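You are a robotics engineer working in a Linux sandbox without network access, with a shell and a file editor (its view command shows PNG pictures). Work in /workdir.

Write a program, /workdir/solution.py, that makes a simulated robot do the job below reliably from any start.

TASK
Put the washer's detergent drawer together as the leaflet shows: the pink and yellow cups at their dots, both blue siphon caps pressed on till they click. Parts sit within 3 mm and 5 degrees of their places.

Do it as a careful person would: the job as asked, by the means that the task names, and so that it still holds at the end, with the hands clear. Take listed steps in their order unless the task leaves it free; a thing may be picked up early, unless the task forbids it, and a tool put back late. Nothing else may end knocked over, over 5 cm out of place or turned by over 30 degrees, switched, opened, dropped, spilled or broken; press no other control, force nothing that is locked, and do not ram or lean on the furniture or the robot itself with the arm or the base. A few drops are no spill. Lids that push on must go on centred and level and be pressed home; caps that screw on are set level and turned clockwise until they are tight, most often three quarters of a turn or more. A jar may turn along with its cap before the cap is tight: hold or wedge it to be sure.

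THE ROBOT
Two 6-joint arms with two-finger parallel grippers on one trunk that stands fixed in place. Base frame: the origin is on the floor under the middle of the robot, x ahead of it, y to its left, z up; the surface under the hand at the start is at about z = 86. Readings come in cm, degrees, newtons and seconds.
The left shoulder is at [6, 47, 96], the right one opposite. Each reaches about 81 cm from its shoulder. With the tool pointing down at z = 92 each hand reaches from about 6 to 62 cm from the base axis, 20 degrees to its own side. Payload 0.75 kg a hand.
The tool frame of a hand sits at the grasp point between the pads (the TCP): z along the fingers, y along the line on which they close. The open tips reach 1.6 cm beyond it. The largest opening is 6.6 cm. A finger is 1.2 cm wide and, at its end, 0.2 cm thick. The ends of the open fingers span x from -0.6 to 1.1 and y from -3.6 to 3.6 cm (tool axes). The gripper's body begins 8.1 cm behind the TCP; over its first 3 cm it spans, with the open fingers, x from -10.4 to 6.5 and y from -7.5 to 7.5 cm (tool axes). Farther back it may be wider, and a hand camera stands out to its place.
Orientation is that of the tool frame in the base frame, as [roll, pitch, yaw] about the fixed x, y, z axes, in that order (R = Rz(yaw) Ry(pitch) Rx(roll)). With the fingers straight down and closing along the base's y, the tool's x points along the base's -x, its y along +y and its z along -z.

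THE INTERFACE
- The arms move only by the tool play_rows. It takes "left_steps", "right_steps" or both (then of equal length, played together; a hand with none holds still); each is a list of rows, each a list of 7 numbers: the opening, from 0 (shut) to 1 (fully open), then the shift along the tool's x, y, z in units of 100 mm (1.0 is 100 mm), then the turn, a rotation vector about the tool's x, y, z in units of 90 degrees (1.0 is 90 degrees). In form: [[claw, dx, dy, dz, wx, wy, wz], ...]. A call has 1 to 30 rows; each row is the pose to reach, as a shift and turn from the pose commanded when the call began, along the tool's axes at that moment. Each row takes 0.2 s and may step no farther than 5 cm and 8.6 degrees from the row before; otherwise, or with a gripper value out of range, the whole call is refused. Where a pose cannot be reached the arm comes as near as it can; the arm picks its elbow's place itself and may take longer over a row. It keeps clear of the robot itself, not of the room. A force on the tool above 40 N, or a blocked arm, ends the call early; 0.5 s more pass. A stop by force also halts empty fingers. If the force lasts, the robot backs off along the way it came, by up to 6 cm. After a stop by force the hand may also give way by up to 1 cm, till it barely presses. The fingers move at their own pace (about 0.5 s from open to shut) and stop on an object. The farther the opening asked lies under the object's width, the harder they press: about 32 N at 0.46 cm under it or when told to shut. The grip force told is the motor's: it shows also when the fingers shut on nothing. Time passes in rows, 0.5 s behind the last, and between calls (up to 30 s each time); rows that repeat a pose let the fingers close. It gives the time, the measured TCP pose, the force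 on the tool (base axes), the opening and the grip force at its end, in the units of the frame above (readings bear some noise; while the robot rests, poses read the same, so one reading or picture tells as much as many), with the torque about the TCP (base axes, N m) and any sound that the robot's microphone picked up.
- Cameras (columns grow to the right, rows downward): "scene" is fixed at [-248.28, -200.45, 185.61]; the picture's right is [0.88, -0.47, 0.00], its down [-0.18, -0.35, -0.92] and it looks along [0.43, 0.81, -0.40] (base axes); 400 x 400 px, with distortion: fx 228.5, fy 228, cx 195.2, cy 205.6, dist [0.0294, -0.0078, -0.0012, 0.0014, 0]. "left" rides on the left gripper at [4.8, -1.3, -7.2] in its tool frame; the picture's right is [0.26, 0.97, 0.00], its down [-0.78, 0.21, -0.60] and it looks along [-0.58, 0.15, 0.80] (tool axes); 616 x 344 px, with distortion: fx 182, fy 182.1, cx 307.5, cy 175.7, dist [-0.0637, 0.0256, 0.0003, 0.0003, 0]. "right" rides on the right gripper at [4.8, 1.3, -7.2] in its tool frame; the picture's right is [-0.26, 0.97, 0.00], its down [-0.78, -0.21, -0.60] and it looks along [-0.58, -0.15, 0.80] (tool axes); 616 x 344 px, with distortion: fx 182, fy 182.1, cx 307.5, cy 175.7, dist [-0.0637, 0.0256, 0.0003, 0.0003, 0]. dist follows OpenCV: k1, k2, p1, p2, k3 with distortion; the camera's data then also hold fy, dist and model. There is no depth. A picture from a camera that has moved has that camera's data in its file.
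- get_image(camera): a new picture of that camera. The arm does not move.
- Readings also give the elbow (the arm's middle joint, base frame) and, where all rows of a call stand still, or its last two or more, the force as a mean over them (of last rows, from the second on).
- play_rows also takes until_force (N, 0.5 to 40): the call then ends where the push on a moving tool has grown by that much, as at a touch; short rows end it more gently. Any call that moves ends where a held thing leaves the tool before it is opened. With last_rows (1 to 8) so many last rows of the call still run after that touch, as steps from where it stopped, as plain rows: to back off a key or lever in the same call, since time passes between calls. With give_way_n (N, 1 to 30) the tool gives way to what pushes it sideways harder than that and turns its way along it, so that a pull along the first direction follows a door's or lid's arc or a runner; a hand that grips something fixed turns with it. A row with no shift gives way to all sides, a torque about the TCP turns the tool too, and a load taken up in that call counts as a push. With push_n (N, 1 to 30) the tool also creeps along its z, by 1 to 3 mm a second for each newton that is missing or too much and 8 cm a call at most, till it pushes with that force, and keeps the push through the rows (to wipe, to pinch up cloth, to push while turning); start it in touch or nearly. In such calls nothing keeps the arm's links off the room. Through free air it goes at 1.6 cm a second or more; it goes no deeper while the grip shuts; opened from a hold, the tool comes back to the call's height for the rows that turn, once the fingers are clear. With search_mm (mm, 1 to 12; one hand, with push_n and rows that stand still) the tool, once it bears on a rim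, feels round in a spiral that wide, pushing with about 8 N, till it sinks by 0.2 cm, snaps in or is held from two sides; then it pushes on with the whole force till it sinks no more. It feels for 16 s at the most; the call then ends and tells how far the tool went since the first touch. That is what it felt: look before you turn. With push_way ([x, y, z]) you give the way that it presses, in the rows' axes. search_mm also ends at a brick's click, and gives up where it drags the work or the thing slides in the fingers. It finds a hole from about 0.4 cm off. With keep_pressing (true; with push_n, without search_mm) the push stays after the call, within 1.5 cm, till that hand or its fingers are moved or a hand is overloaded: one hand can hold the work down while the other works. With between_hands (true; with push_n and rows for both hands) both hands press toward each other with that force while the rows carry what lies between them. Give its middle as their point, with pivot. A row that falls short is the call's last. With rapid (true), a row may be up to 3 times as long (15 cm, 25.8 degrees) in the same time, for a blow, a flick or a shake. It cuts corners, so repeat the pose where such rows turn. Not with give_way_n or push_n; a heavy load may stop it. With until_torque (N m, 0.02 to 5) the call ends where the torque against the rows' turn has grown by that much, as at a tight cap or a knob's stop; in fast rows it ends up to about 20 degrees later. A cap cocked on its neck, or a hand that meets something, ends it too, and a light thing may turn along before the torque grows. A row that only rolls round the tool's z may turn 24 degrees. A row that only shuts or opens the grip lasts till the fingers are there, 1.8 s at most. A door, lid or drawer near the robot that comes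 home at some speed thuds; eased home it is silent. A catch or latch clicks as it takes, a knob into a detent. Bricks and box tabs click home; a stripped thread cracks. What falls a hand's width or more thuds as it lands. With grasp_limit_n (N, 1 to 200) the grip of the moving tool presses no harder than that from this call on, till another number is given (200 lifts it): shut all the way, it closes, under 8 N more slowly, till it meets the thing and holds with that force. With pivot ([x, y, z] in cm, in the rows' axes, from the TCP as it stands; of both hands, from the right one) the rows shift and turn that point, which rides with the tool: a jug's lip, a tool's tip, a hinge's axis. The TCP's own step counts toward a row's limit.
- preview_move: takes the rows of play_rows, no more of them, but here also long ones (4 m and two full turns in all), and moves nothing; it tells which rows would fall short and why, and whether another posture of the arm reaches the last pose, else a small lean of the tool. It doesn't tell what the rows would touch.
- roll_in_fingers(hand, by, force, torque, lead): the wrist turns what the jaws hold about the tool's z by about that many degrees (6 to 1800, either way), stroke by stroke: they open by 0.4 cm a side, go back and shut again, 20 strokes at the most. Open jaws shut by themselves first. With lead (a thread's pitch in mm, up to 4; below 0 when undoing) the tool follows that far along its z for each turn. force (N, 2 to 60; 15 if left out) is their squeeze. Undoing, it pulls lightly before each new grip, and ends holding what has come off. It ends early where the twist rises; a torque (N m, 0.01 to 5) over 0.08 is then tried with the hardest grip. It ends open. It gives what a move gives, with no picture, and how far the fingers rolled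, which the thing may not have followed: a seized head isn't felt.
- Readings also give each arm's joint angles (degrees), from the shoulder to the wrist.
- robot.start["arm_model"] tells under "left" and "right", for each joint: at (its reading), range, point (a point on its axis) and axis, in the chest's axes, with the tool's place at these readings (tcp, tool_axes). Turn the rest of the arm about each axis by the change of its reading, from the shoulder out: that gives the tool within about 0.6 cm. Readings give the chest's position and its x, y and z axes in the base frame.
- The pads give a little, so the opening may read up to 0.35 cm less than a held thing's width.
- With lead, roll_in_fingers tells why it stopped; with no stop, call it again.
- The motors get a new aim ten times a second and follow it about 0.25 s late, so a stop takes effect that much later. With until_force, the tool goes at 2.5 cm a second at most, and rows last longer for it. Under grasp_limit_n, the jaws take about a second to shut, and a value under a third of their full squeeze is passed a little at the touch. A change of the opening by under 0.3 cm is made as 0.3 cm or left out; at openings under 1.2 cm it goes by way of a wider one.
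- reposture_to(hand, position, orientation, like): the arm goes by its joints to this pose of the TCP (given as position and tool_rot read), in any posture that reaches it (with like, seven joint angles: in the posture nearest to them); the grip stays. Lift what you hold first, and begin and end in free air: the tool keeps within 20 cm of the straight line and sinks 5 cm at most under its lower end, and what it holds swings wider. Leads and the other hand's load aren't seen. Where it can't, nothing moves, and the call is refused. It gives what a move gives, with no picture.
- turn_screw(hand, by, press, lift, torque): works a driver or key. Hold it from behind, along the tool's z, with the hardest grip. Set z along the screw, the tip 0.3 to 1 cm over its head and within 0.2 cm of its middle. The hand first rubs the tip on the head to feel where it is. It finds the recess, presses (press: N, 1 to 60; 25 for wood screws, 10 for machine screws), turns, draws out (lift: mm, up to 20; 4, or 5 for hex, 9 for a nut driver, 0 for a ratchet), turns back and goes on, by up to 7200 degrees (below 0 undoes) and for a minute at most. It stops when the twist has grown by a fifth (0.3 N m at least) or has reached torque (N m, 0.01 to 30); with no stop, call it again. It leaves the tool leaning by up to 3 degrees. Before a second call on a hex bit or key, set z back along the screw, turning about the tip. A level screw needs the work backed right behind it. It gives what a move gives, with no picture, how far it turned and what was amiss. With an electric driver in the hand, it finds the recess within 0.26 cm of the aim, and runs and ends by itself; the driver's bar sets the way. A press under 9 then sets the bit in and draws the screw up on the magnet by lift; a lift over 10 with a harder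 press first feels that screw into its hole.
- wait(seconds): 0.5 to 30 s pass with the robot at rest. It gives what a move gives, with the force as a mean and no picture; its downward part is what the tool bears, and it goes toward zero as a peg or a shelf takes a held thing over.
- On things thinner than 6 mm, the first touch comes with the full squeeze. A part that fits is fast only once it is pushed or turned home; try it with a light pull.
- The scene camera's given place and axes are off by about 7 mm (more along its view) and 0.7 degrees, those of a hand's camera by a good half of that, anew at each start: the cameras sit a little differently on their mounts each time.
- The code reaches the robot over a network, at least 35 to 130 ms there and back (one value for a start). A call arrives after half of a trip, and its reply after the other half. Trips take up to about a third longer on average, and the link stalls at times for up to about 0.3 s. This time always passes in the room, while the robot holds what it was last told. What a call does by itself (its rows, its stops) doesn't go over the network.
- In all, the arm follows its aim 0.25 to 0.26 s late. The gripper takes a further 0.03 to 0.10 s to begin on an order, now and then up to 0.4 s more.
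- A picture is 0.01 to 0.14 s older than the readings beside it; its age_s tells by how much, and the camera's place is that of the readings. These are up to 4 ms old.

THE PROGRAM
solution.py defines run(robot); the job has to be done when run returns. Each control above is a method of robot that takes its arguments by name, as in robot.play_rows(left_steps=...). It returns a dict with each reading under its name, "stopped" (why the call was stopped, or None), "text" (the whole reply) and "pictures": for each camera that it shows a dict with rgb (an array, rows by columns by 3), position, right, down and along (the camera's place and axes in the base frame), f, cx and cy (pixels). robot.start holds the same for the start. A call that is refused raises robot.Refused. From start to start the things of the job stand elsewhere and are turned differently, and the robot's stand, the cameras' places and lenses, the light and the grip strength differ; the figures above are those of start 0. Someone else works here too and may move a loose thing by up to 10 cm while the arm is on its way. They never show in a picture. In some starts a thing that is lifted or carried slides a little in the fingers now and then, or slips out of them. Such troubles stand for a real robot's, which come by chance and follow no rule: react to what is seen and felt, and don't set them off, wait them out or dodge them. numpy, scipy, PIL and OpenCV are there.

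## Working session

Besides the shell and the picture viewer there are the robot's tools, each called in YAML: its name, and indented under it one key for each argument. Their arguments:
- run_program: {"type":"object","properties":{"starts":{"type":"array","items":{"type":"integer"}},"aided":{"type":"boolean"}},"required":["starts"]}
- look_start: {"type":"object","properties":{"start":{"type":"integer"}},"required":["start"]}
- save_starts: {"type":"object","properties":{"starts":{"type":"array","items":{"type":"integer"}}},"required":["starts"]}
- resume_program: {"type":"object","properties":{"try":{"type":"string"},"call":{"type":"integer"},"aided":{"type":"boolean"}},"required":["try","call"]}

Start 0 reads:
time_s: 0.0
left_position: [30.08, 18.74, 108.18]
left_tool_rot: [179.1, -0.8, 179.8]
left_wrist_force: [0.3, 0.5, 0.2]
left_wrist_torque: [-0.01, 0.03, 0.02]
left_width: 6.6
left_grip_force: 0.0
left_joint angles: [49.5, 3.2, 0.0, 81.9, 0.0, 96.1, 49.3]
left_elbow: [10.98, 41.2, 125.59]
right_position: [28.25, -6.08, 108.04]
right_tool_rot: [-179.0, -0.6, -179.6]
right_wrist_force: [1.2, -0.4, 0.5]
right_wrist_torque: [-0.02, -0.02, -0.01]
right_width: 6.6
right_grip_force: 0.1
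right_joint angles: [61.4, 24.5, 0.0, 51.7, 0.1, 105.0, 61.0]
right_elbow: [14.51, -31.3, 120.8]
chest position: [0.02, 0.02, 96.0]
chest axes: [[1.0, 0.0, 0.0], [0.0, 1.0, 0.0], [0.0, 0.0, 1.0]]
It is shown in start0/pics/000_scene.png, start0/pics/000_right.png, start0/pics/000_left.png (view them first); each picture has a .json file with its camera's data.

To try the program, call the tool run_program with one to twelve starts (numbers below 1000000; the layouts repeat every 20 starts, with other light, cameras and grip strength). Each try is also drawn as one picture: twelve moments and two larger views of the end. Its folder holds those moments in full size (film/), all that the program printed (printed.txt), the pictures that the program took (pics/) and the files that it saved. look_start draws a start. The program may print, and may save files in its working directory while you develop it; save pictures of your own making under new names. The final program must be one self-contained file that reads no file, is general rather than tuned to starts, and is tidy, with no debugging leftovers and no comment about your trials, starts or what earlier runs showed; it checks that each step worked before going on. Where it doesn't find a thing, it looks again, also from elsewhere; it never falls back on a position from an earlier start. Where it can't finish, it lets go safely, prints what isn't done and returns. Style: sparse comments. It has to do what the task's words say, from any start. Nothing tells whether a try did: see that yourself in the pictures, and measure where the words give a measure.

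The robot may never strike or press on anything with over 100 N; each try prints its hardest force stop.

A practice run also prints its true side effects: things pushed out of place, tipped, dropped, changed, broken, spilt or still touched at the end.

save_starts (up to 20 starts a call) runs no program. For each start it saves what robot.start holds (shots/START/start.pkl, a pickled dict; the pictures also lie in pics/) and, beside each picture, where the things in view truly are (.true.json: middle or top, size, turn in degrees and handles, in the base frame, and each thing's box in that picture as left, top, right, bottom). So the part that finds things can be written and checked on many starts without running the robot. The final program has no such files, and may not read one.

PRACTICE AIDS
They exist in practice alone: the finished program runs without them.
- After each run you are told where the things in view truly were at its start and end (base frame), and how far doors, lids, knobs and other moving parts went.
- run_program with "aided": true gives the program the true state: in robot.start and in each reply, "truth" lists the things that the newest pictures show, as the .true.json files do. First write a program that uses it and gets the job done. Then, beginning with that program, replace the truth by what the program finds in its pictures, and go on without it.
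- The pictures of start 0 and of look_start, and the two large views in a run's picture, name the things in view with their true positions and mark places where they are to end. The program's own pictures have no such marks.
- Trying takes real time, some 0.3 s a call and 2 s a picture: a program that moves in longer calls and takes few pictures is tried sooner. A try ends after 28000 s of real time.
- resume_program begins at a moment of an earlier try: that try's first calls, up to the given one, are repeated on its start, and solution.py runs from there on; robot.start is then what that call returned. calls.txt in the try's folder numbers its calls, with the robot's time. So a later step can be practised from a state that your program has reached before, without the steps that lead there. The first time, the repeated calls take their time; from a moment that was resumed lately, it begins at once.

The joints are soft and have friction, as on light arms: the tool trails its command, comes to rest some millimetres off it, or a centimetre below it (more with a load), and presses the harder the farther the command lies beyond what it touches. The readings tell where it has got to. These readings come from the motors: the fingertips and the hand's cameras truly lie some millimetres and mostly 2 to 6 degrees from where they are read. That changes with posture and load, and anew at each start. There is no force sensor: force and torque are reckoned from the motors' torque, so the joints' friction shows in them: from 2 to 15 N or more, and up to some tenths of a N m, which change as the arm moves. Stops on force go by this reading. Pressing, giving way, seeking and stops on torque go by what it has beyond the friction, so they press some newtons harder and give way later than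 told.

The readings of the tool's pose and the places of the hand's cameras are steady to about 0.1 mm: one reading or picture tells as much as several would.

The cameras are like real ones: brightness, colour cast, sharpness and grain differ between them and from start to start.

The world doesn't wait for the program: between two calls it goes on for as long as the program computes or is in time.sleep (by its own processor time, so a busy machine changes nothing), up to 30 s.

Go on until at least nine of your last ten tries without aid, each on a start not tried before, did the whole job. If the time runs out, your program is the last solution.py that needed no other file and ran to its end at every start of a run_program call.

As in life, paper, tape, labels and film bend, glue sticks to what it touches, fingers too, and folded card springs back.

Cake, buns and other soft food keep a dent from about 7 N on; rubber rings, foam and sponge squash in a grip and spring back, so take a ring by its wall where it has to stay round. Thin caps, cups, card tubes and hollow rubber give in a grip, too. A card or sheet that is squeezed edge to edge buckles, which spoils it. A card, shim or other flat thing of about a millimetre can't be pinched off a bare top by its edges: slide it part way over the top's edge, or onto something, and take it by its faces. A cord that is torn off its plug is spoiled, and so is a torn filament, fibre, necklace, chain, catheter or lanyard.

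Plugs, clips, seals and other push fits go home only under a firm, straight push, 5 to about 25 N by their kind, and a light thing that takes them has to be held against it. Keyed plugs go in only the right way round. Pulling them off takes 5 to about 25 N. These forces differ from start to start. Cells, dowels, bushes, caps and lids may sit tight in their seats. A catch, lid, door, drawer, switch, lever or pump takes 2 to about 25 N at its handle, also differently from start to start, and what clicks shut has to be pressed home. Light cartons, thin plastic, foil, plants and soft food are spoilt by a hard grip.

```bash
cd /workdir; ls -laR . | head -50; cat start0/pics/*.json; nproc; free -g; python3 -c "import cv2, scipy, numpy; print(cv2.__version__, scipy.__version__, numpy.__version__)"
```

```text
.:
total 16
drwxr-xr-x  4 agent agent 4096 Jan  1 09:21 .
drwxr-xr-x 22 root  root  4096 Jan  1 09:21 ..
drwxr-xr-x  2 agent agent 4096 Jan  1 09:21 pics
drwxr-xr-x  3 agent agent 4096 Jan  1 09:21 start0

./pics:
total 8
drwxr-xr-x 2 agent agent 4096 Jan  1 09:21 .
drwxr-xr-x 4 agent agent 4096 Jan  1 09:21 ..

./start0:
total 12
drwxr-xr-x 3 agent agent 4096 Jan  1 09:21 .
drwxr-xr-x 4 agent agent 4096 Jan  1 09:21 ..
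drwxr-xr-x 2 agent agent 4096 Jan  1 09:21 pics

./start0/pics:
total 912
drwxr-xr-x 2 agent agent   4096 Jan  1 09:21 .
drwxr-xr-x 3 agent agent   4096 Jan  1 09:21 ..
-rw-r--r-- 1 agent agent    270 Jan  1  1970 000_left.json
-rw-r--r-- 1 agent agent 330409 Jan  1  1970 000_left.png
-rw-r--r-- 1 agent agent    276 Jan  1  1970 000_right.json
-rw-r--r-- 1 agent agent 290213 Jan  1  1970 000_right.png
-rw-r--r-- 1 agent agent    277 Jan  1  1970 000_scene.json
-rw-r--r-- 1 agent agent 290564 Jan  1  1970 000_scene.png
{"position": [25.27, 17.3, 115.42], "right": [-0.2543, 0.967, 0.017], "down": [0.784, 0.1959, 0.5889], "along": [0.5662, 0.1631, -0.8079], "f": 182.0, "cx": 307.5, "cy": 175.7, "fy": 182.1, "dist": [-0.0637, 0.0256, 0.0003, 0.0003, 0], "model": "radial", "age_s": 0.036}{"position": [23.47, -4.72, 115.28], "right": [0.2479, 0.9686, -0.0211], "down": [0.7837, -0.1876, 0.5921], "along": [0.5695, -0.1633, -0.8056], "f": 182.0, "cx": 307.5, "cy": 175.7, "fy": 182.1, "dist": [-0.0637, 0.0256, 0.0003, 0.0003, 0], "model": "radial", "age_s": 0.054}{"position": [-248.28, -200.45, 185.61], "right": [0.8836, -0.4682, 0.0], "down": [-0.185, -0.3492, -0.9186], "along": [0.4301, 0.8117, -0.3952], "f": 228.5, "cx": 195.2, "cy": 205.6, "fy": 228.0, "dist": [0.0294, -0.0078, -0.0012, 0.0014, 0], "model": "radial", "age_s": 0.05}2
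               total        used        free      shared  buff/cache   available
Mem:               3           0           3           0           0           3
Swap:              0           0           0
4.12.0 1.16.1 2.3.5
```

View /workdir/start0/pics/000_scene.png

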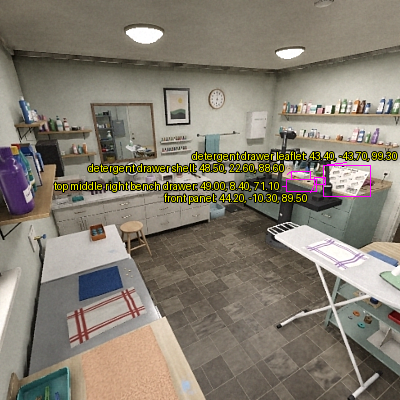

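View /workdir/start0/pics/000_right.png

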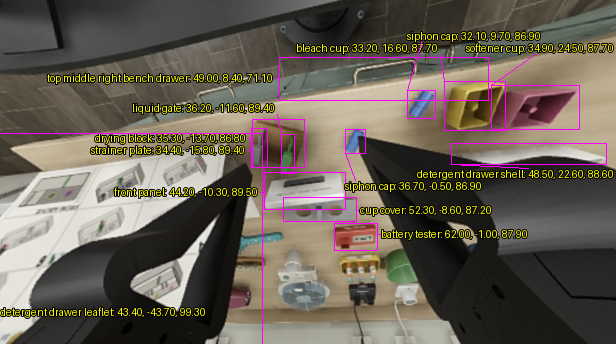

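View /workdir/start0/pics/000_left.png

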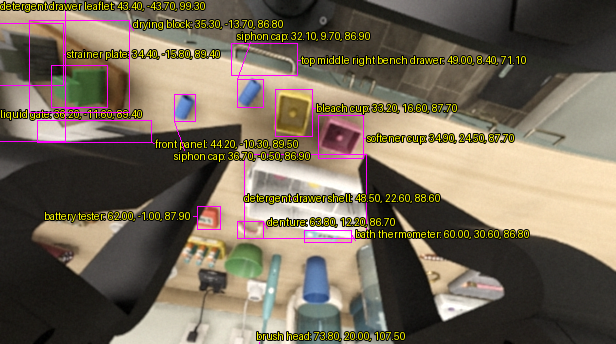

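save_starts:
  starts: [0,1,2,3,4,5,6,7,8,9,10,11,12,13,14,15,16,17,18,19]

```text
shots/0: start.pkl, pics/000_scene.true.json, pics/000_right.true.json, pics/000_left.true.json
shots/1: start.pkl, pics/000_scene.true.json, pics/000_right.true.json, pics/000_left.true.json
shots/2: start.pkl, pics/000_scene.true.json, pics/000_right.true.json, pics/000_left.true.json
shots/3: start.pkl, pics/000_scene.true.json, pics/000_right.true.json, pics/000_left.true.json
shots/4: start.pkl, pics/000_scene.true.json, pics/000_right.true.json, pics/000_left.true.json
shots/5: start.pkl, pics/000_scene.true.json, pics/000_right.true.json, pics/000_left.true.json
shots/6: start.pkl, pics/000_scene.true.json, pics/000_right.true.json, pics/000_left.true.json
shots/7: start.pkl, pics/000_scene.true.json, pics/000_right.true.json, pics/000_left.true.json
shots/8: start.pkl, pics/000_scene.true.json, pics/000_right.true.json, pics/000_left.true.json
shots/9: start.pkl, pics/000_scene.true.json, pics/000_right.true.json, pics/000_left.true.json
shots/10: start.pkl, pics/000_scene.true.json, pics/000_right.true.json, pics/000_left.true.json
shots/11: start.pkl, pics/000_scene.true.json, pics/000_right.true.json, pics/000_left.true.json
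shots/12: start.pkl, pics/000_scene.true.json, pics/000_right.true.json, pics/000_left.true.json
shots/13: start.pkl, pics/000_scene.true.json, pics/000_right.true.json, pics/000_left.true.json
shots/14: start.pkl, pics/000_scene.true.json, pics/000_right.true.json, pics/000_left.true.json
shots/15: start.pkl, pics/000_scene.true.json, pics/000_right.true.json, pics/000_left.true.json
shots/16: start.pkl, pics/000_scene.true.json, pics/000_right.true.json, pics/000_left.true.json
shots/17: start.pkl, pics/000_scene.true.json, pics/000_right.true.json, pics/000_left.true.json
shots/18: start.pkl, pics/000_scene.true.json, pics/000_right.true.json, pics/000_left.true.json
shots/19: start.pkl, pics/000_scene.true.json, pics/000_right.true.json, pics/000_left.true.json
```

```bash
cd /workdir; ls -R shots/0; cat shots/0/pics/000_left.true.json; echo; cat shots/0/pics/000_right.true.json; echo; python3 -c "
import pickle
s=pickle.load(open('shots/0/start.pkl','rb'))
for k,v in s.items():
    if k=='pictures':
        for c,p in v.items(): print(c,{a:(b if a!='rgb' else b.shape) for a,b in p.items()})
    else: print(k,':',v)
"
```

```text
shots/0:
pics
start.pkl

shots/0/pics:
000_left.json
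000_left.png
000_left.true.json
000_right.json
000_right.png
000_right.true.json
000_scene.json
000_scene.png
000_scene.true.json
{"time_s": 0.0, "things": [{"name": "detergent drawer shell", "centre": [48.5, 22.6, 88.6], "size": [22.9, 12.0, 5.2], "yaw": 88.0, "tilt": 0, "foot_top_z": [86.0, 91.2], "box": [244, 154, 366, 238]}, {"name": "softener cup", "centre": [34.9, 24.5, 87.7], "size": [4.6, 5.6, 3.4], "yaw": 176.0, "tilt": 0, "foot_top_z": [86.0, 89.4], "box": [318, 115, 363, 158]}, {"name": "bleach cup", "centre": [33.2, 16.6, 87.7], "size": [4.6, 5.6, 3.4], "yaw": -88.0, "tilt": 0, "foot_top_z": [86.0, 89.4], "box": [275, 89, 312, 136]}, {"name": "liquid gate", "centre": [36.2, -11.6, 89.4], "size": [1.4, 5.3, 5.9], "yaw": -114.0, "tilt": 0, "foot_top_z": [86.5, 92.4], "box": [51, 65, 107, 107]}, {"name": "strainer plate", "centre": [34.4, -15.8, 89.4], "size": [1.4, 5.6, 5.9], "yaw": -114.0, "tilt": 0, "foot_top_z": [86.5, 92.4], "box": [-33, 23, 63, 85]}, {"name": "cup cover", "centre": [52.3, -8.6, 87.2], "size": [15.7, 6.2, 2.4], "yaw": -95.0, "tilt": 0, "foot_top_z": [86.0, 88.4]}, {"name": "front panel", "centre": [44.2, -10.3, 89.5], "size": [2.3, 14.0, 7.0], "yaw": 2.0, "tilt": 0, "foot_top_z": [86.0, 93.0], "box": [37, 120, 151, 142]}, {"name": "siphon cap", "centre": [32.1, 9.7, 86.9], "size": [1.9, 1.9, 3.7], "yaw": -28.0, "tilt": 90, "foot_top_z": [86.0, 87.9], "box": [237, 79, 263, 107]}, {"name": "siphon cap", "centre": [36.7, -0.5, 86.9], "size": [1.9, 1.9, 3.7], "yaw": -27.0, "tilt": 90, "foot_top_z": [86.0, 87.9], "box": [174, 94, 195, 121]}, {"name": "drying block", "centre": [35.3, -13.7, 86.8], "size": [8.0, 6.6, 1.7], "yaw": -114.0, "tilt": 0, "foot_top_z": [86.0, 87.7], "box": [29, 20, 129, 112]}, {"name": "bath thermometer", "centre": [60.0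, 30.6, 86.8], "size": [11.8, 4.0, 1.6], "yaw": -90.0, "tilt": 0, "foot_top_z": [86.0, 87.6], "box": [304, 230, 351, 242]}, {"name": "battery tester", "centre": [62.0, -1.0, 87.9], "size": [10.0, 6.0, 3.8], "yaw": -90.0, "tilt": 0, "foot_top_z": [86.0, 89.8], "box": [197, 206, 220, 229]}, {"name": "denture", "centre": [63.8, 12.2, 86.7], "size": [6.6, 5.1, 1.9], "yaw": -75.0, "tilt": 0, "foot_top_z": [85.8, 87.7], "box": [237, 221, 263, 238]}, {"name": "detergent drawer leaflet", "centre": [43.4, -43.7, 99.3], "size": [42.0, 19.3, 26.5], "yaw": -90.0, "tilt": 0, "foot_top_z": [86.0, 112.5], "box": [-593, -169, 65, 141]}, {"name": "top middle right bench drawer", "centre": [49.0, 8.4, 71.1], "handles": [[27.3, 8.4, 73.5]], "moves": "slides", "axis": [-1.0, 0.0, 0.0], "now": 0.0, "shut_open": [0.0, 36.8], "box": [231, 43, 297, 75]}, {"name": "brush head", "centre": [73.8, 20.0, 107.5], "moves": "turns", "axis": [1.0, 0.0, 0.0], "pivot": [74.3, 20.0, 107.5], "now": -0.0, "shut_open": [0.0, 360.0], "box": [256, 350, 263, 360]}]}
{"time_s": 0.0, "things": [{"name": "detergent drawer shell", "centre": [48.5, 22.6, 88.6], "size": [22.9, 12.0, 5.2], "yaw": 88.0, "tilt": 0, "foot_top_z": [86.0, 91.2], "box": [451, 143, 606, 164]}, {"name": "softener cup", "centre": [34.9, 24.5, 87.7], "size": [4.6, 5.6, 3.4], "yaw": 176.0, "tilt": 0, "foot_top_z": [86.0, 89.4], "box": [491, 85, 579, 129]}, {"name": "bleach cup", "centre": [33.2, 16.6, 87.7], "size": [4.6, 5.6, 3.4], "yaw": -88.0, "tilt": 0, "foot_top_z": [86.0, 89.4], "box": [444, 81, 505, 130]}, {"name": "liquid gate", "centre": [36.2, -11.6, 89.4], "size": [1.4, 5.3, 5.9], "yaw": -114.0, "tilt": 0, "foot_top_z": [86.5, 92.4], "box": [281, 134, 294, 173]}, {"name": "strainer plate", "centre": [34.4, -15.8, 89.4], "size": [1.4, 5.6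, 5.9], "yaw": -114.0, "tilt": 0, "foot_top_z": [86.5, 92.4], "box": [251, 128, 267, 167]}, {"name": "cup cover", "centre": [52.3, -8.6, 87.2], "size": [15.7, 6.2, 2.4], "yaw": -95.0, "tilt": 0, "foot_top_z": [86.0, 88.4], "box": [283, 197, 356, 221]}, {"name": "front panel", "centre": [44.2, -10.3, 89.5], "size": [2.3, 14.0, 7.0], "yaw": 2.0, "tilt": 0, "foot_top_z": [86.0, 93.0], "box": [264, 172, 345, 209]}, {"name": "siphon cap", "centre": [32.1, 9.7, 86.9], "size": [1.9, 1.9, 3.7], "yaw": -28.0, "tilt": 90, "foot_top_z": [86.0, 87.9], "box": [407, 90, 435, 118]}, {"name": "siphon cap", "centre": [36.7, -0.5, 86.9], "size": [1.9, 1.9, 3.7], "yaw": -27.0, "tilt": 90, "foot_top_z": [86.0, 87.9], "box": [345, 129, 365, 153]}, {"name": "drying block", "centre": [35.3, -13.7, 86.8], "size": [8.0, 6.6, 1.7], "yaw": -114.0, "tilt": 0, "foot_top_z": [86.0, 87.7], "box": [252, 119, 304, 167]}, {"name": "bath thermometer", "centre": [60.0, 30.6, 86.8], "size": [11.8, 4.0, 1.6], "yaw": -90.0, "tilt": 0, "foot_top_z": [86.0, 87.6]}, {"name": "battery tester", "centre": [62.0, -1.0, 87.9], "size": [10.0, 6.0, 3.8], "yaw": -90.0, "tilt": 0, "foot_top_z": [86.0, 89.8], "box": [334, 223, 377, 250]}, {"name": "denture", "centre": [63.8, 12.2, 86.7], "size": [6.6, 5.1, 1.9], "yaw": -75.0, "tilt": 0, "foot_top_z": [85.8, 87.7]}, {"name": "detergent drawer leaflet", "centre": [43.4, -43.7, 99.3], "size": [42.0, 19.3, 26.5], "yaw": -90.0, "tilt": 0, "foot_top_z": [86.0, 112.5], "box": [-334, 133, 262, 491]}, {"name": "top middle right bench drawer", "centre": [49.0, 8.4, 71.1], "handles": [[27.3, 8.4, 73.5]], "moves": "slides", "axis": [-1.0, 0.0, 0.0], "now": 0.0, "shut_open": [0.0, 36.8], "box": [279, 57, 488, 100]}, {"name": "brush head", "centre": [73.8, 20.0, 107.5], "moves": "turns",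 "axis": [1.0, 0.0, 0.0], "pivot": [74.3, 20.0, 107.5], "now": -0.0, "shut_open": [0.0, 360.0]}]}
stopped : None
text : time_s: 0.0
left_position: [30.08, 18.74, 108.18]
left_tool_rot: [179.1, -0.8, 179.8]
left_wrist_force: [0.3, 0.5, 0.2]
left_wrist_torque: [-0.01, 0.03, 0.02]
left_width: 6.6
left_grip_force: 0.0
left_joint angles: [49.5, 3.2, 0.0, 81.9, 0.0, 96.1, 49.3]
left_elbow: [10.98, 41.2, 125.59]
right_position: [28.25, -6.08, 108.04]
right_tool_rot: [-179.0, -0.6, -179.6]
right_wrist_force: [1.2, -0.4, 0.5]
right_wrist_torque: [-0.02, -0.02, -0.01]
right_width: 6.6
right_grip_force: 0.1
right_joint angles: [61.4, 24.5, 0.0, 51.7, 0.1, 105.0, 61.0]
right_elbow: [14.51, -31.3, 120.8]
chest position: [0.02, 0.02, 96.0]
chest axes: [[1.0, 0.0, 0.0], [0.0, 1.0, 0.0], [0.0, 0.0, 1.0]]
time_s : 0.0
left_position : [30.08, 18.74, 108.18]
left_tool_rot : [179.1, -0.8, 179.8]
left_wrist_force : [0.3, 0.5, 0.2]
left_wrist_torque : [-0.01, 0.03, 0.02]
left_width : 6.6
left_grip_force : 0.0
left_joint angles : [49.5, 3.2, 0.0, 81.9, 0.0, 96.1, 49.3]
left_elbow : [10.98, 41.2, 125.59]
right_position : [28.25, -6.08, 108.04]
right_tool_rot : [-179.0, -0.6, -179.6]
right_wrist_force : [1.2, -0.4, 0.5]
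right_wrist_torque : [-0.02, -0.02, -0.01]
right_width : 6.6
right_grip_force : 0.1
right_joint angles : [61.4, 24.5, 0.0, 51.7, 0.1, 105.0, 61.0]
right_elbow : [14.51, -31.3, 120.8]
chest position : [0.02, 0.02, 96.0]
chest axes : [[1.0, 0.0, 0.0], [0.0, 1.0, 0.0], [0.0, 0.0, 1.0]]
scene {'position': array([-248.28, -200.45,  185.61]), 'right': array([ 0.8836, -0.4682,  0.    ]), 'down': array([-0.185 , -0.3492, -0.9186]), 'along': array([ 0.4301,  0.8117, -0.3952]), 'f': 228.5, 'cx': 195.2, 'cy': 205.6, 'fy': 228.0, 'dist': array([ 0.0294, -0.0078, -0.0012,  0.0014,  0.    ]), 'model': 'radial', 'age_s': 0.05, 'rgb': (400, 400, 3)}
right {'position': array([ 23.47,  -4.72, 115.28]), 'right': array([ 0.2479,  0.9686, -0.0211]), 'down': array([ 0.7837, -0.1876,  0.5921]), 'along': array([ 0.5695, -0.1633, -0.8056]), 'f': 182.0, 'cx': 307.5, 'cy': 175.7, 'fy': 182.1, 'dist': array([-0.0637,  0.0256,  0.0003,  0.0003,  0.    ]), 'model': 'radial', 'age_s': 0.054, 'rgb': (344, 616, 3)}
left {'position': array([ 25.27,  17.3 , 115.42]), 'right': array([-0.2543,  0.967 ,  0.017 ]), 'down': array([0.784 , 0.1959, 0.5889]), 'along': array([ 0.5662,  0.1631, -0.8079]), 'f': 182.0, 'cx': 307.5, 'cy': 175.7, 'fy': 182.1, 'dist': array([-0.0637,  0.0256,  0.0003,  0.0003,  0.    ]), 'model': 'radial', 'age_s': 0.036, 'rgb': (344, 616, 3)}
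arm_model : {'left': {'at': [49.54, 3.25, 0.0, 81.91, 0.01, 96.05, 49.34], 'range': [[-175.0, 175.0], [-104.0, 70.0], [0.0, 0.0], [2.0, 178.0], [-175.0, 175.0], [-105.0, 126.0], [-175.0, 175.0]], 'point': [[6.0, 47.0, -4.8], [6.0, 47.0, 0.0], [6.0, 47.0, 0.0], [10.96, 41.18, 29.61], [23.89, 26.02, 31.3], [30.36, 18.44, 32.15], [30.21, 18.6, 21.67]], 'axis': [[0.0, 0.0, -1.0], [0.7609, 0.6489, 0.0], [0.0, 0.0, 0.0], [0.7609, 0.6489, 0.0], [-0.6465, 0.7582, -0.0844], [0.7609, 0.6488, -0.0003], [0.0139, -0.0159, 0.9998]], 'slides': [False, False, False, False, False, False, False], 'tcp': [30.09, 18.75, 12.18], 'tool_axes': [[-0.9999, 0.0026, 0.0131], [0.0028, 0.9999, 0.0159], [-0.0131, 0.0159, -0.9998]]}, 'right': {'at': [61.45, 24.49, 0.0, 51.66, 0.1, 105.02, 61.0], 'range': [[-175.0, 175.0], [-104.0, 70.0], [0.0, 0.0], [2.0, 178.0], [-175.0, 175.0], [-105.0, 126.0], [-175.0, 175.0]], 'point': [[6.0, -47.0, -4.81], [6.0, -47.0, 0.0], [6.0, -47.0, 0.0], [14.53, -31.32, 24.83], [23.82, -14.26, 29.62], [28.46, -5.73, 32.01], [28.34, -5.91, 21.54]], 'axis': [[0.0, 0.0, 1.0], [-0.8784, 0.478, 0.0], [0.0, 0.0, 0.0], [-0.8784, 0.478, 0.0], [0.4641, 0.8528, 0.2393], [-0.8786, 0.4776, 0.0016], [-0.0113, -0.0173, -0.9998]], 'slides': [False, False, False, False, False, False, False], 'tcp': [28.24, -6.08, 12.04], 'tool_axes': [[-0.9999, -0.0073, 0.0106], [-0.0075, 0.9998, -0.0172], [-0.0105, -0.0173, -0.9998]]}}
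```

```bash
cd /workdir; python3 -c "
import json
names=['detergent drawer shell','softener cup','bleach cup','siphon cap','liquid gate','strainer plate','cup cover','front panel','drying block','detergent drawer leaflet']
for s in range(20):
    seen={}
    for c in ['left','right','scene']:
        t=json.load(open(f'shots/{s}/pics/000_{c}.true.json'))
        for th in t['things']:
            seen[(th['name'],tuple(th['centre']))]=th
    print('--- start',s)
    for k,th in sorted(seen.items()):
        if th['name'] in names: print('  ',th['name'],th['centre'],th.get('size'),th.get('yaw'),th.get('tilt'))
    print('   others:',[(th['name'],th['centre']) for k,th in seen.items() if th['name'] not in names and 'moves' not in th])
"
```

```text
--- start 0
   bleach cup [33.2, 16.6, 87.7] [4.6, 5.6, 3.4] -88.0 0
   cup cover [52.3, -8.6, 87.2] [15.7, 6.2, 2.4] -95.0 0
   detergent drawer leaflet [43.4, -43.7, 99.3] [42.0, 19.3, 26.5] -90.0 0
   detergent drawer shell [48.5, 22.6, 88.6] [22.9, 12.0, 5.2] 88.0 0
   drying block [35.3, -13.7, 86.8] [8.0, 6.6, 1.7] -114.0 0
   front panel [44.2, -10.3, 89.5] [2.3, 14.0, 7.0] 2.0 0
   liquid gate [36.2, -11.6, 89.4] [1.4, 5.3, 5.9] -114.0 0
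   siphon cap [32.1, 9.7, 86.9] [1.9, 1.9, 3.7] -28.0 90
   siphon cap [36.7, -0.5, 86.9] [1.9, 1.9, 3.7] -27.0 90
   softener cup [34.9, 24.5, 87.7] [4.6, 5.6, 3.4] 176.0 0
   strainer plate [34.4, -15.8, 89.4] [1.4, 5.6, 5.9] -114.0 0
   others: [('bath thermometer', [60.0, 30.6, 86.8]), ('battery tester', [62.0, -1.0, 87.9]), ('denture', [63.8, 12.2, 86.7])]
--- start 1
   bleach cup [28.8, 28.1, 87.7] [4.6, 5.6, 3.4] -85.0 0
   cup cover [45.2, 0.8, 87.2] [15.7, 6.2, 2.4] -95.0 0
   detergent drawer leaflet [39.1, -34.0, 99.3] [42.0, 19.3, 26.5] -91.0 0
   detergent drawer shell [42.5, 22.5, 88.6] [22.9, 12.0, 5.2] -95.0 0
   drying block [32.0, 0.0, 86.8] [8.0, 6.6, 1.7] -91.0 0
   front panel [38.3, -3.4, 89.5] [2.3, 14.0, 7.0] 0.0 0
   liquid gate [32.0, 2.3, 89.4] [1.4, 5.3, 5.9] -91.0 0
   siphon cap [24.1, 7.1, 86.9] [1.9, 1.9, 3.7] -16.0 90
   siphon cap [26.4, 14.9, 86.9] [1.9, 1.9, 3.7] -122.0 90
   softener cup [40.3, 40.2, 87.7] [4.6, 5.6, 3.4] -72.0 0
   strainer plate [31.9, -2.3, 89.4] [1.4, 5.6, 5.9] -91.0 0
   others: [('bath thermometer', [55.0, 40.6, 86.8]), ('water jug', [58.6, 55.2, 94.0]), ('battery tester', [57.0, 9.0, 87.9]), ('rinse cup', [69.0, 41.5, 91.0])]
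--- start 2
   bleach cup [39.0, 10.5, 87.7] [4.6, 5.6, 3.4] -90.0 0
   detergent drawer leaflet [48.4, -43.7, 99.3] [42.0, 19.3, 26.5] -90.0 0
   detergent drawer shell [52.3, 13.3, 88.6] [22.9, 12.0, 5.2] -91.0 0
   drying block [39.4, -12.0, 86.8] [8.0, 6.6, 1.7] -85.0 0
   front panel [48.4, -11.1, 89.5] [2.3, 14.0, 7.0] -8.0 0
   liquid gate [39.2, -9.7, 89.4] [1.4, 5.3, 5.9] -85.0 0
   siphon cap [35.5, 1.9, 86.9] [1.9, 1.9, 3.7] -120.0 90
   siphon cap [40.7, 1.0, 86.9] [1.9, 1.9, 3.7] -128.0 90
   softener cup [39.0, 27.0, 87.7] [4.6, 5.6, 3.4] 128.0 0
   strainer plate [39.6, -14.2, 89.4] [1.4, 5.6, 5.9] -85.0 0
   others: [('bath thermometer', [65.0, 30.6, 86.8])]
--- start 3
   bleach cup [28.9, 19.0, 87.7] [4.6, 5.6, 3.4] 61.0 0
   cup cover [44.4, -12.0, 87.2] [15.7, 6.2, 2.4] -91.0 0
   detergent drawer leaflet [39.4, -43.3, 99.3] [42.0, 19.3, 26.5] -91.0 0
   detergent drawer shell [43.2, 16.2, 88.6] [22.9, 12.0, 5.2] -101.0 0
   drying block [30.9, -14.4, 86.8] [8.0, 6.6, 1.7] -104.0 0
   front panel [37.9, -5.1, 89.5] [2.3, 14.0, 7.0] 1.0 0
   liquid gate [31.5, -12.1, 89.4] [1.4, 5.3, 5.9] -104.0 0
   siphon cap [27.3, 4.0, 86.9] [1.9, 1.9, 3.7] -110.0 90
   siphon cap [28.7, -4.8, 86.9] [1.9, 1.9, 3.7] 147.0 90
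   softener cup [27.5, 30.0, 87.7] [4.6, 5.6, 3.4] 29.0 0
   strainer plate [30.4, -16.6, 89.4] [1.4, 5.6, 5.9] -104.0 0
   others: [('bath thermometer', [55.0, 30.6, 86.8]), ('denture', [58.8, 12.2, 86.7]), ('battery tester', [57.0, -1.0, 87.9])]
--- start 4
   bleach cup [40.6, 15.7, 87.7] [4.6, 5.6, 3.4] -108.0 0
   cup cover [58.9, -13.4, 87.2] [15.7, 6.2, 2.4] -175.0 0
   detergent drawer leaflet [48.9, -41.7, 99.3] [42.0, 19.3, 26.5] -91.0 0
   detergent drawer shell [53.8, 10.1, 88.6] [22.9, 12.0, 5.2] -97.0 0
   drying block [44.9, -12.5, 86.8] [8.0, 6.6, 1.7] -94.0 0
   front panel [43.7, -4.9, 89.5] [2.3, 14.0, 7.0] -88.0 0
   liquid gate [45.0, -10.2, 89.4] [1.4, 5.3, 5.9] -94.0 0
   siphon cap [39.9, 0.5, 87.8] [1.9, 1.9, 3.7] -109.0 0
   siphon cap [40.0, 8.6, 86.9] [1.9, 1.9, 3.7] -72.0 90
   softener cup [38.2, 27.3, 87.7] [4.6, 5.6, 3.4] -115.0 0
   strainer plate [44.7, -14.8, 89.4] [1.4, 5.6, 5.9] -94.0 0
   others: [('bath thermometer', [65.0, 30.6, 86.8]), ('denture', [68.8, 12.2, 86.7]), ('battery tester', [67.0, -1.0, 87.9])]
--- start 5
   bleach cup [29.4, 14.1, 87.7] [4.6, 5.6, 3.4] -88.0 0
   cup cover [51.0, -12.5, 87.2] [15.7, 6.2, 2.4] 0.0 0
   detergent drawer leaflet [38.4, -43.7, 99.3] [42.0, 19.3, 26.5] -90.0 0
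   detergent drawer shell [41.0, 13.0, 88.6] [22.9, 12.0, 5.2] -89.0 0
   drying block [30.3, -8.2, 86.8] [8.0, 6.6, 1.7] -110.0 0
   front panel [39.7, -12.0, 89.5] [2.3, 14.0, 7.0] 4.0 0
   liquid gate [31.1, -6.1, 89.4] [1.4, 5.3, 5.9] -110.0 0
   siphon cap [25.1, 6.4, 86.9] [1.9, 1.9, 3.7] -107.0 90
   siphon cap [31.5, 8.3, 87.8] [1.9, 1.9, 3.7] -75.0 0
   softener cup [29.0, 24.1, 87.7] [4.6, 5.6, 3.4] -95.0 0
   strainer plate [29.5, -10.4, 89.4] [1.4, 5.6, 5.9] -110.0 0
   others: [('battery tester', [57.0, -1.0, 87.9]), ('bath thermometer', [55.0, 30.6, 86.8]), ('denture', [58.8, 12.2, 86.7])]
--- start 6
   bleach cup [35.8, 6.5, 87.7] [4.6, 5.6, 3.4] 9.0 0
   cup cover [51.0, -14.7, 87.2] [15.7, 6.2, 2.4] -89.0 0
   detergent drawer leaflet [42.7, -49.0, 99.3] [42.0, 19.3, 26.5] -90.0 0
   detergent drawer shell [47.1, 7.8, 88.6] [22.9, 12.0, 5.2] -86.0 0
   drying block [34.5, -20.3, 86.8] [8.0, 6.6, 1.7] -79.0 0
   front panel [42.9, -15.9, 89.5] [2.3, 14.0, 7.0] -11.0 0
   liquid gate [34.0, -18.1, 89.4] [1.4, 5.3, 5.9] -79.0 0
   siphon cap [31.9, -3.9, 86.9] [1.9, 1.9, 3.7] 62.0 90
   siphon cap [37.6, -6.6, 86.9] [1.9, 1.9, 3.7] 92.0 90
   softener cup [45.7, 24.7, 87.7] [4.6, 5.6, 3.4] -101.0 0
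   strainer plate [34.9, -22.6, 89.4] [1.4, 5.6, 5.9] -79.0 0
   others: [('denture', [63.8, 7.2, 86.7]), ('battery tester', [62.0, -6.0, 87.9]), ('bath thermometer', [60.0, 25.6, 86.8])]
--- start 7
   bleach cup [30.9, 8.8, 87.7] [4.6, 5.6, 3.4] -106.0 0
   cup cover [45.7, -17.5, 87.2] [15.7, 6.2, 2.4] -90.0 0
   detergent drawer leaflet [37.9, -48.3, 99.3] [42.0, 19.3, 26.5] -89.0 0
   detergent drawer shell [44.0, 8.2, 88.6] [22.9, 12.0, 5.2] 90.0 0
   drying block [28.9, -12.2, 86.8] [8.0, 6.6, 1.7] -91.0 0
   front panel [38.5, -13.8, 89.5] [2.3, 14.0, 7.0] 9.0 0
   liquid gate [29.0, -9.9, 89.4] [1.4, 5.3, 5.9] -91.0 0
   siphon cap [27.2, -1.4, 86.9] [1.9, 1.9, 3.7] 44.0 90
   siphon cap [33.3, -1.6, 86.9] [1.9, 1.9, 3.7] -61.0 90
   softener cup [43.3, 24.1, 87.7] [4.6, 5.6, 3.4] -81.0 0
   strainer plate [28.9, -14.5, 89.4] [1.4, 5.6, 5.9] -91.0 0
   others: [('battery tester', [57.0, -6.0, 87.9]), ('bath thermometer', [55.0, 25.6, 86.8]), ('denture', [58.8, 7.2, 86.7])]
--- start 8
   bleach cup [30.8, 11.1, 87.7] [4.6, 5.6, 3.4] -93.0 0
   cup cover [46.3, -15.5, 87.2] [15.7, 6.2, 2.4] -91.0 0
   detergent drawer leaflet [38.9, -48.6, 99.3] [42.0, 19.3, 26.5] -93.0 0
   detergent drawer shell [43.2, 8.5, 88.6] [22.9, 12.0, 5.2] -98.0 0
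   drying block [30.4, -18.5, 86.8] [8.0, 6.6, 1.7] -82.0 0
   front panel [39.1, -13.5, 89.5] [2.3, 14.0, 7.0] 1.0 0
   liquid gate [30.1, -16.3, 89.4] [1.4, 5.3, 5.9] -82.0 0
   siphon cap [27.4, 1.3, 86.9] [1.9, 1.9, 3.7] 79.0 90
   siphon cap [27.5, -3.8, 86.9] [1.9, 1.9, 3.7] -17.0 90
   softener cup [30.6, 21.7, 87.7] [4.6, 5.6, 3.4] -113.0 0
   strainer plate [30.7, -20.8, 89.4] [1.4, 5.6, 5.9] -82.0 0
   others: [('battery tester', [57.0, -6.0, 87.9]), ('bath thermometer', [55.0, 25.6, 86.8]), ('wet hairbrush', [56.0, -35.1, 87.6]), ('dosing cup', [64.0, -23.0, 88.0]), ('denture', [58.8, 7.2, 86.7])]
--- start 9
   bleach cup [28.1, 12.1, 87.7] [4.6, 5.6, 3.4] -83.0 0
   cup cover [45.7, -12.5, 87.2] [15.7, 6.2, 2.4] -90.0 0
   detergent drawer leaflet [38.4, -43.7, 99.3] [42.0, 19.3, 26.5] -90.0 0
   detergent drawer shell [43.2, 9.5, 88.6] [22.9, 12.0, 5.2] -99.0 0
   drying block [31.3, -14.7, 86.8] [8.0, 6.6, 1.7] -78.0 0
   front panel [39.7, -13.1, 89.5] [2.3, 14.0, 7.0] 0.0 0
   liquid gate [30.8, -12.5, 89.4] [1.4, 5.3, 5.9] -78.0 0
   siphon cap [29.9, -5.1, 86.9] [1.9, 1.9, 3.7] 129.0 90
   siphon cap [30.2, 1.7, 86.9] [1.9, 1.9, 3.7] -108.0 90
   softener cup [28.0, 23.3, 87.7] [4.6, 5.6, 3.4] -139.0 0
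   strainer plate [31.8, -17.0, 89.4] [1.4, 5.6, 5.9] -78.0 0
   others: [('bath thermometer', [55.0, 30.6, 86.8]), ('denture', [58.8, 12.2, 86.7]), ('wet hairbrush', [56.0, -30.1, 87.6]), ('battery tester', [57.0, -1.0, 87.9])]
--- start 10
   bleach cup [30.5, 14.9, 87.7] [4.6, 5.6, 3.4] -61.0 0
   cup cover [46.0, -11.0, 87.2] [15.7, 6.2, 2.4] -87.0 0
   detergent drawer leaflet [36.8, -43.6, 99.3] [42.0, 19.3, 26.5] -87.0 0
   detergent drawer shell [43.7, 13.0, 88.6] [22.9, 12.0, 5.2] -89.0 0
   drying block [31.1, -11.3, 86.8] [8.0, 6.6, 1.7] -74.0 0
   front panel [38.2, -12.6, 89.5] [2.3, 14.0, 7.0] -1.0 0
   liquid gate [30.4, -9.1, 89.4] [1.4, 5.3, 5.9] -74.0 0
   siphon cap [29.3, 2.2, 86.9] [1.9, 1.9, 3.7] -30.0 90
   siphon cap [32.3, -3.1, 86.9] [1.9, 1.9, 3.7] -162.0 90
   softener cup [32.7, 25.6, 87.7] [4.6, 5.6, 3.4] -83.0 0
   strainer plate [31.7, -13.5, 89.4] [1.4, 5.6, 5.9] -74.0 0
   others: [('bath thermometer', [55.0, 30.6, 86.8]), ('denture', [58.8, 12.2, 86.7]), ('battery tester', [57.0, -1.0, 87.9])]
--- start 11
   bleach cup [36.8, 19.0, 87.7] [4.6, 5.6, 3.4] -110.0 0
   cup cover [50.3, -7.7, 87.2] [15.7, 6.2, 2.4] -90.0 0
   detergent drawer shell [49.0, 20.0, 88.6] [22.9, 12.0, 5.2] -90.0 0
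   drying block [36.3, -3.8, 86.8] [8.0, 6.6, 1.7] -86.0 0
   front panel [43.1, -8.9, 89.5] [2.3, 14.0, 7.0] -1.0 0
   liquid gate [36.1, -1.5, 89.4] [1.4, 5.3, 5.9] -86.0 0
   siphon cap [29.3, 12.4, 86.9] [1.9, 1.9, 3.7] -122.0 90
   siphon cap [41.0, 3.6, 86.9] [1.9, 1.9, 3.7] -18.0 90
   softener cup [36.0, 27.1, 87.7] [4.6, 5.6, 3.4] -81.0 0
   strainer plate [36.5, -6.1, 89.4] [1.4, 5.6, 5.9] -86.0 0
   others: [('bath thermometer', [60.0, 35.6, 86.8]), ('denture', [63.8, 17.2, 86.7]), ('water jug', [63.6, 50.2, 94.0]), ('battery tester', [62.0, 4.0, 87.9]), ('electric toothbrush', [75.0, 25.0, 97.2])]
--- start 12
   bleach cup [35.0, 14.1, 87.7] [4.6, 5.6, 3.4] -72.0 0
   cup cover [50.7, -12.5, 87.2] [15.7, 6.2, 2.4] -90.0 0
   detergent drawer leaflet [43.4, -43.7, 99.3] [42.0, 19.3, 26.5] -90.0 0
   detergent drawer shell [47.5, 12.0, 88.6] [22.9, 12.0, 5.2] -91.0 0
   drying block [36.3, -14.0, 86.8] [8.0, 6.6, 1.7] -89.0 0
   front panel [44.0, -11.9, 89.5] [2.3, 14.0, 7.0] -6.0 0
   liquid gate [36.2, -11.7, 89.4] [1.4, 5.3, 5.9] -89.0 0
   siphon cap [34.6, 6.8, 86.9] [1.9, 1.9, 3.7] 127.0 90
   siphon cap [36.8, -3.0, 86.9] [1.9, 1.9, 3.7] 6.0 90
   softener cup [35.4, 29.4, 87.7] [4.6, 5.6, 3.4] -120.0 0
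   strainer plate [36.3, -16.3, 89.4] [1.4, 5.6, 5.9] -89.0 0
   others: [('battery tester', [62.0, -1.0, 87.9]), ('denture', [63.8, 12.2, 86.7]), ('bath thermometer', [60.0, 30.6, 86.8])]
--- start 13
   bleach cup [31.3, 11.8, 87.7] [4.6, 5.6, 3.4] -99.0 0
   cup cover [45.6, -15.5, 87.2] [15.7, 6.2, 2.4] -81.0 0
   detergent drawer leaflet [38.5, -48.8, 99.3] [42.0, 19.3, 26.5] -90.0 0
   detergent drawer shell [43.8, 8.4, 88.6] [22.9, 12.0, 5.2] -94.0 0
   drying block [29.3, -21.3, 86.8] [8.0, 6.6, 1.7] -95.0 0
   front panel [36.4, -17.1, 89.5] [2.3, 14.0, 7.0] 6.0 0
   liquid gate [29.5, -19.0, 89.4] [1.4, 5.3, 5.9] -95.0 0
   siphon cap [30.2, -10.2, 86.9] [1.9, 1.9, 3.7] -59.0 90
   siphon cap [32.3, 5.4, 86.9] [1.9, 1.9, 3.7] -11.0 90
   softener cup [39.6, 24.5, 87.7] [4.6, 5.6, 3.4] 80.0 0
   strainer plate [29.1, -23.6, 89.4] [1.4, 5.6, 5.9] -95.0 0
   others: [('battery tester', [57.0, -6.0, 87.9]), ('bath thermometer', [55.0, 25.6, 86.8]), ('wet hairbrush', [56.0, -35.1, 87.6]), ('denture', [58.8, 7.2, 86.7]), ('dosing cup', [64.0, -23.0, 88.0])]
--- start 14
   bleach cup [32.6, 10.2, 87.7] [4.6, 5.6, 3.4] 135.0 0
   cup cover [50.7, -17.8, 87.2] [15.7, 6.2, 2.4] -92.0 0
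   detergent drawer leaflet [43.8, -48.4, 99.3] [42.0, 19.3, 26.5] -90.0 0
   detergent drawer shell [49.2, 5.9, 88.6] [22.9, 12.0, 5.2] -91.0 0
   drying block [34.9, -18.3, 86.8] [8.0, 6.6, 1.7] -89.0 0
   front panel [43.2, -18.1, 89.5] [2.3, 14.0, 7.0] 6.0 0
   liquid gate [34.9, -16.0, 89.4] [1.4, 5.3, 5.9] -89.0 0
   siphon cap [35.2, 1.2, 86.9] [1.9, 1.9, 3.7] -155.0 90
   siphon cap [35.9, -8.6, 86.9] [1.9, 1.9, 3.7] 49.0 90
   softener cup [36.1, 19.3, 87.7] [4.6, 5.6, 3.4] -11.0 0
   strainer plate [35.0, -20.6, 89.4] [1.4, 5.6, 5.9] -89.0 0
   others: [('battery tester', [62.0, -6.0, 87.9]), ('wet hairbrush', [61.0, -35.1, 87.6]), ('bath thermometer', [60.0, 25.6, 86.8]), ('dosing cup', [69.0, -23.0, 88.0]), ('denture', [63.8, 7.2, 86.7])]
--- start 15
   bleach cup [29.8, 20.1, 87.7] [4.6, 5.6, 3.4] -152.0 0
   cup cover [52.0, -12.1, 87.2] [15.7, 6.2, 2.4] -176.0 0
   detergent drawer leaflet [36.0, -41.3, 99.3] [42.0, 19.3, 26.5] -89.0 0
   detergent drawer shell [41.7, 14.0, 88.6] [22.9, 12.0, 5.2] -86.0 0
   drying block [32.7, -13.3, 86.8] [8.0, 6.6, 1.7] -102.0 0
   front panel [39.7, -9.3, 89.5] [2.3, 14.0, 7.0] 178.0 0
   liquid gate [33.1, -11.1, 89.4] [1.4, 5.3, 5.9] -102.0 0
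   siphon cap [27.5, -0.1, 86.9] [1.9, 1.9, 3.7] 113.0 90
   siphon cap [29.0, 14.0, 87.8] [1.9, 1.9, 3.7] -85.0 0
   softener cup [34.8, 31.1, 87.7] [4.6, 5.6, 3.4] -52.0 0
   strainer plate [32.2, -15.6, 89.4] [1.4, 5.6, 5.9] -102.0 0
   others: [('battery tester', [57.0, -1.0, 87.9]), ('denture', [58.8, 12.2, 86.7]), ('bath thermometer', [55.0, 30.6, 86.8]), ('wet hairbrush', [56.0, -30.1, 87.6])]
--- start 16
   bleach cup [30.5, 13.6, 87.7] [4.6, 5.6, 3.4] -90.0 0
   cup cover [45.9, -11.4, 87.2] [15.7, 6.2, 2.4] -92.0 0
   detergent drawer leaflet [38.4, -43.7, 99.3] [42.0, 19.3, 26.5] -90.0 0
   detergent drawer shell [42.8, 16.8, 88.6] [22.9, 12.0, 5.2] -94.0 0
   drying block [32.0, -15.1, 86.8] [8.0, 6.6, 1.7] -90.0 0
   front panel [39.1, -11.8, 89.5] [2.3, 14.0, 7.0] 5.0 0
   liquid gate [32.0, -12.8, 89.4] [1.4, 5.3, 5.9] -90.0 0
   siphon cap [27.2, 3.0, 87.8] [1.9, 1.9, 3.7] -98.0 0
   siphon cap [32.8, -4.3, 86.9] [1.9, 1.9, 3.7] -139.0 90
   softener cup [30.7, 29.0, 87.7] [4.6, 5.6, 3.4] -120.0 0
   strainer plate [32.1, -17.4, 89.4] [1.4, 5.6, 5.9] -90.0 0
   others: [('bath thermometer', [55.0, 30.6, 86.8]), ('denture', [58.8, 12.2, 86.7]), ('water jug', [58.6, 45.2, 94.0]), ('electric toothbrush', [70.0, 20.0, 97.2])]
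--- start 17
   bleach cup [31.7, 14.1, 87.7] [4.6, 5.6, 3.4] -71.0 0
   cup cover [45.7, -12.5, 87.2] [15.7, 6.2, 2.4] -90.0 0
   detergent drawer leaflet [37.9, -43.4, 99.3] [42.0, 19.3, 26.5] -86.0 0
   detergent drawer shell [44.8, 10.9, 88.6] [22.9, 12.0, 5.2] -92.0 0
   drying block [30.0, -15.2, 86.8] [8.0, 6.6, 1.7] -88.0 0
   front panel [38.5, -13.2, 89.5] [2.3, 14.0, 7.0] 0.0 0
   liquid gate [29.9, -12.9, 89.4] [1.4, 5.3, 5.9] -88.0 0
   siphon cap [25.7, 5.1, 86.9] [1.9, 1.9, 3.7] -179.0 90
   siphon cap [31.1, -3.8, 86.9] [1.9, 1.9, 3.7] 127.0 90
   softener cup [37.8, 29.6, 87.7] [4.6, 5.6, 3.4] 121.0 0
   strainer plate [30.1, -17.5, 89.4] [1.4, 5.6, 5.9] -88.0 0
   others: [('battery tester', [57.0, -1.0, 87.9]), ('denture', [58.8, 12.2, 86.7]), ('bath thermometer', [55.0, 30.6, 86.8]), ('dosing cup', [64.0, -18.0, 88.0]), ('wet hairbrush', [56.0, -30.1, 87.6])]
--- start 18
   bleach cup [36.2, 19.6, 87.7] [4.6, 5.6, 3.4] 89.0 0
   cup cover [50.7, -7.5, 87.2] [15.7, 6.2, 2.4] -90.0 0
   detergent drawer leaflet [40.3, -38.6, 99.3] [42.0, 19.3, 26.5] -92.0 0
   detergent drawer shell [48.8, 16.1, 88.6] [22.9, 12.0, 5.2] -83.0 0
   drying block [35.9, -4.7, 86.8] [8.0, 6.6, 1.7] -79.0 0
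   front panel [43.4, -6.9, 89.5] [2.3, 14.0, 7.0] -7.0 0
   liquid gate [35.4, -2.4, 89.4] [1.4, 5.3, 5.9] -79.0 0
   siphon cap [34.4, 5.5, 86.9] [1.9, 1.9, 3.7] 173.0 90
   siphon cap [37.4, 9.6, 87.8] [1.9, 1.9, 3.7] -73.0 0
   softener cup [37.7, 35.8, 87.7] [4.6, 5.6, 3.4] -16.0 0
   strainer plate [36.3, -6.9, 89.4] [1.4, 5.6, 5.9] -79.0 0
   others: [('battery tester', [62.0, 4.0, 87.9]), ('bath thermometer', [60.0, 35.6, 86.8]), ('denture', [63.8, 17.2, 86.7])]
--- start 19
   bleach cup [38.7, 20.8, 87.7] [4.6, 5.6, 3.4] -73.0 0
   cup cover [61.5, -6.1, 87.2] [15.7, 6.2, 2.4] -178.0 0
   detergent drawer leaflet [47.2, -37.1, 99.3] [42.0, 19.3, 26.5] -90.0 0
   detergent drawer shell [54.0, 16.7, 88.6] [22.9, 12.0, 5.2] -83.0 0
   drying block [38.5, -7.4, 86.8] [8.0, 6.6, 1.7] -88.0 0
   front panel [47.1, -4.1, 89.5] [2.3, 14.0, 7.0] -2.0 0
   liquid gate [38.5, -5.1, 89.4] [1.4, 5.3, 5.9] -88.0 0
   siphon cap [37.8, 12.0, 86.9] [1.9, 1.9, 3.7] -125.0 90
   siphon cap [38.0, 6.4, 86.9] [1.9, 1.9, 3.7] 131.0 90
   softener cup [41.3, 30.2, 87.7] [4.6, 5.6, 3.4] -102.0 0
   strainer plate [38.6, -9.7, 89.4] [1.4, 5.6, 5.9] -88.0 0
   others: [('bath thermometer', [65.0, 35.6, 86.8]), ('denture', [68.8, 17.2, 86.7]), ('battery tester', [67.0, 4.0, 87.9])]
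```

```bash
cd /workdir; mkdir -p dev; python3 -c "
import cv2, numpy as np
for g in range(5):
    rows=[]
    for s in range(g*4,g*4+4):
        rows.append(np.hstack([cv2.imread(f'shots/{s}/pics/000_{c}.png') for c in ['right','left']]))
    cv2.imwrite(f'dev/m{g}.png',np.vstack(rows))
"
```

```text
(no output)
```

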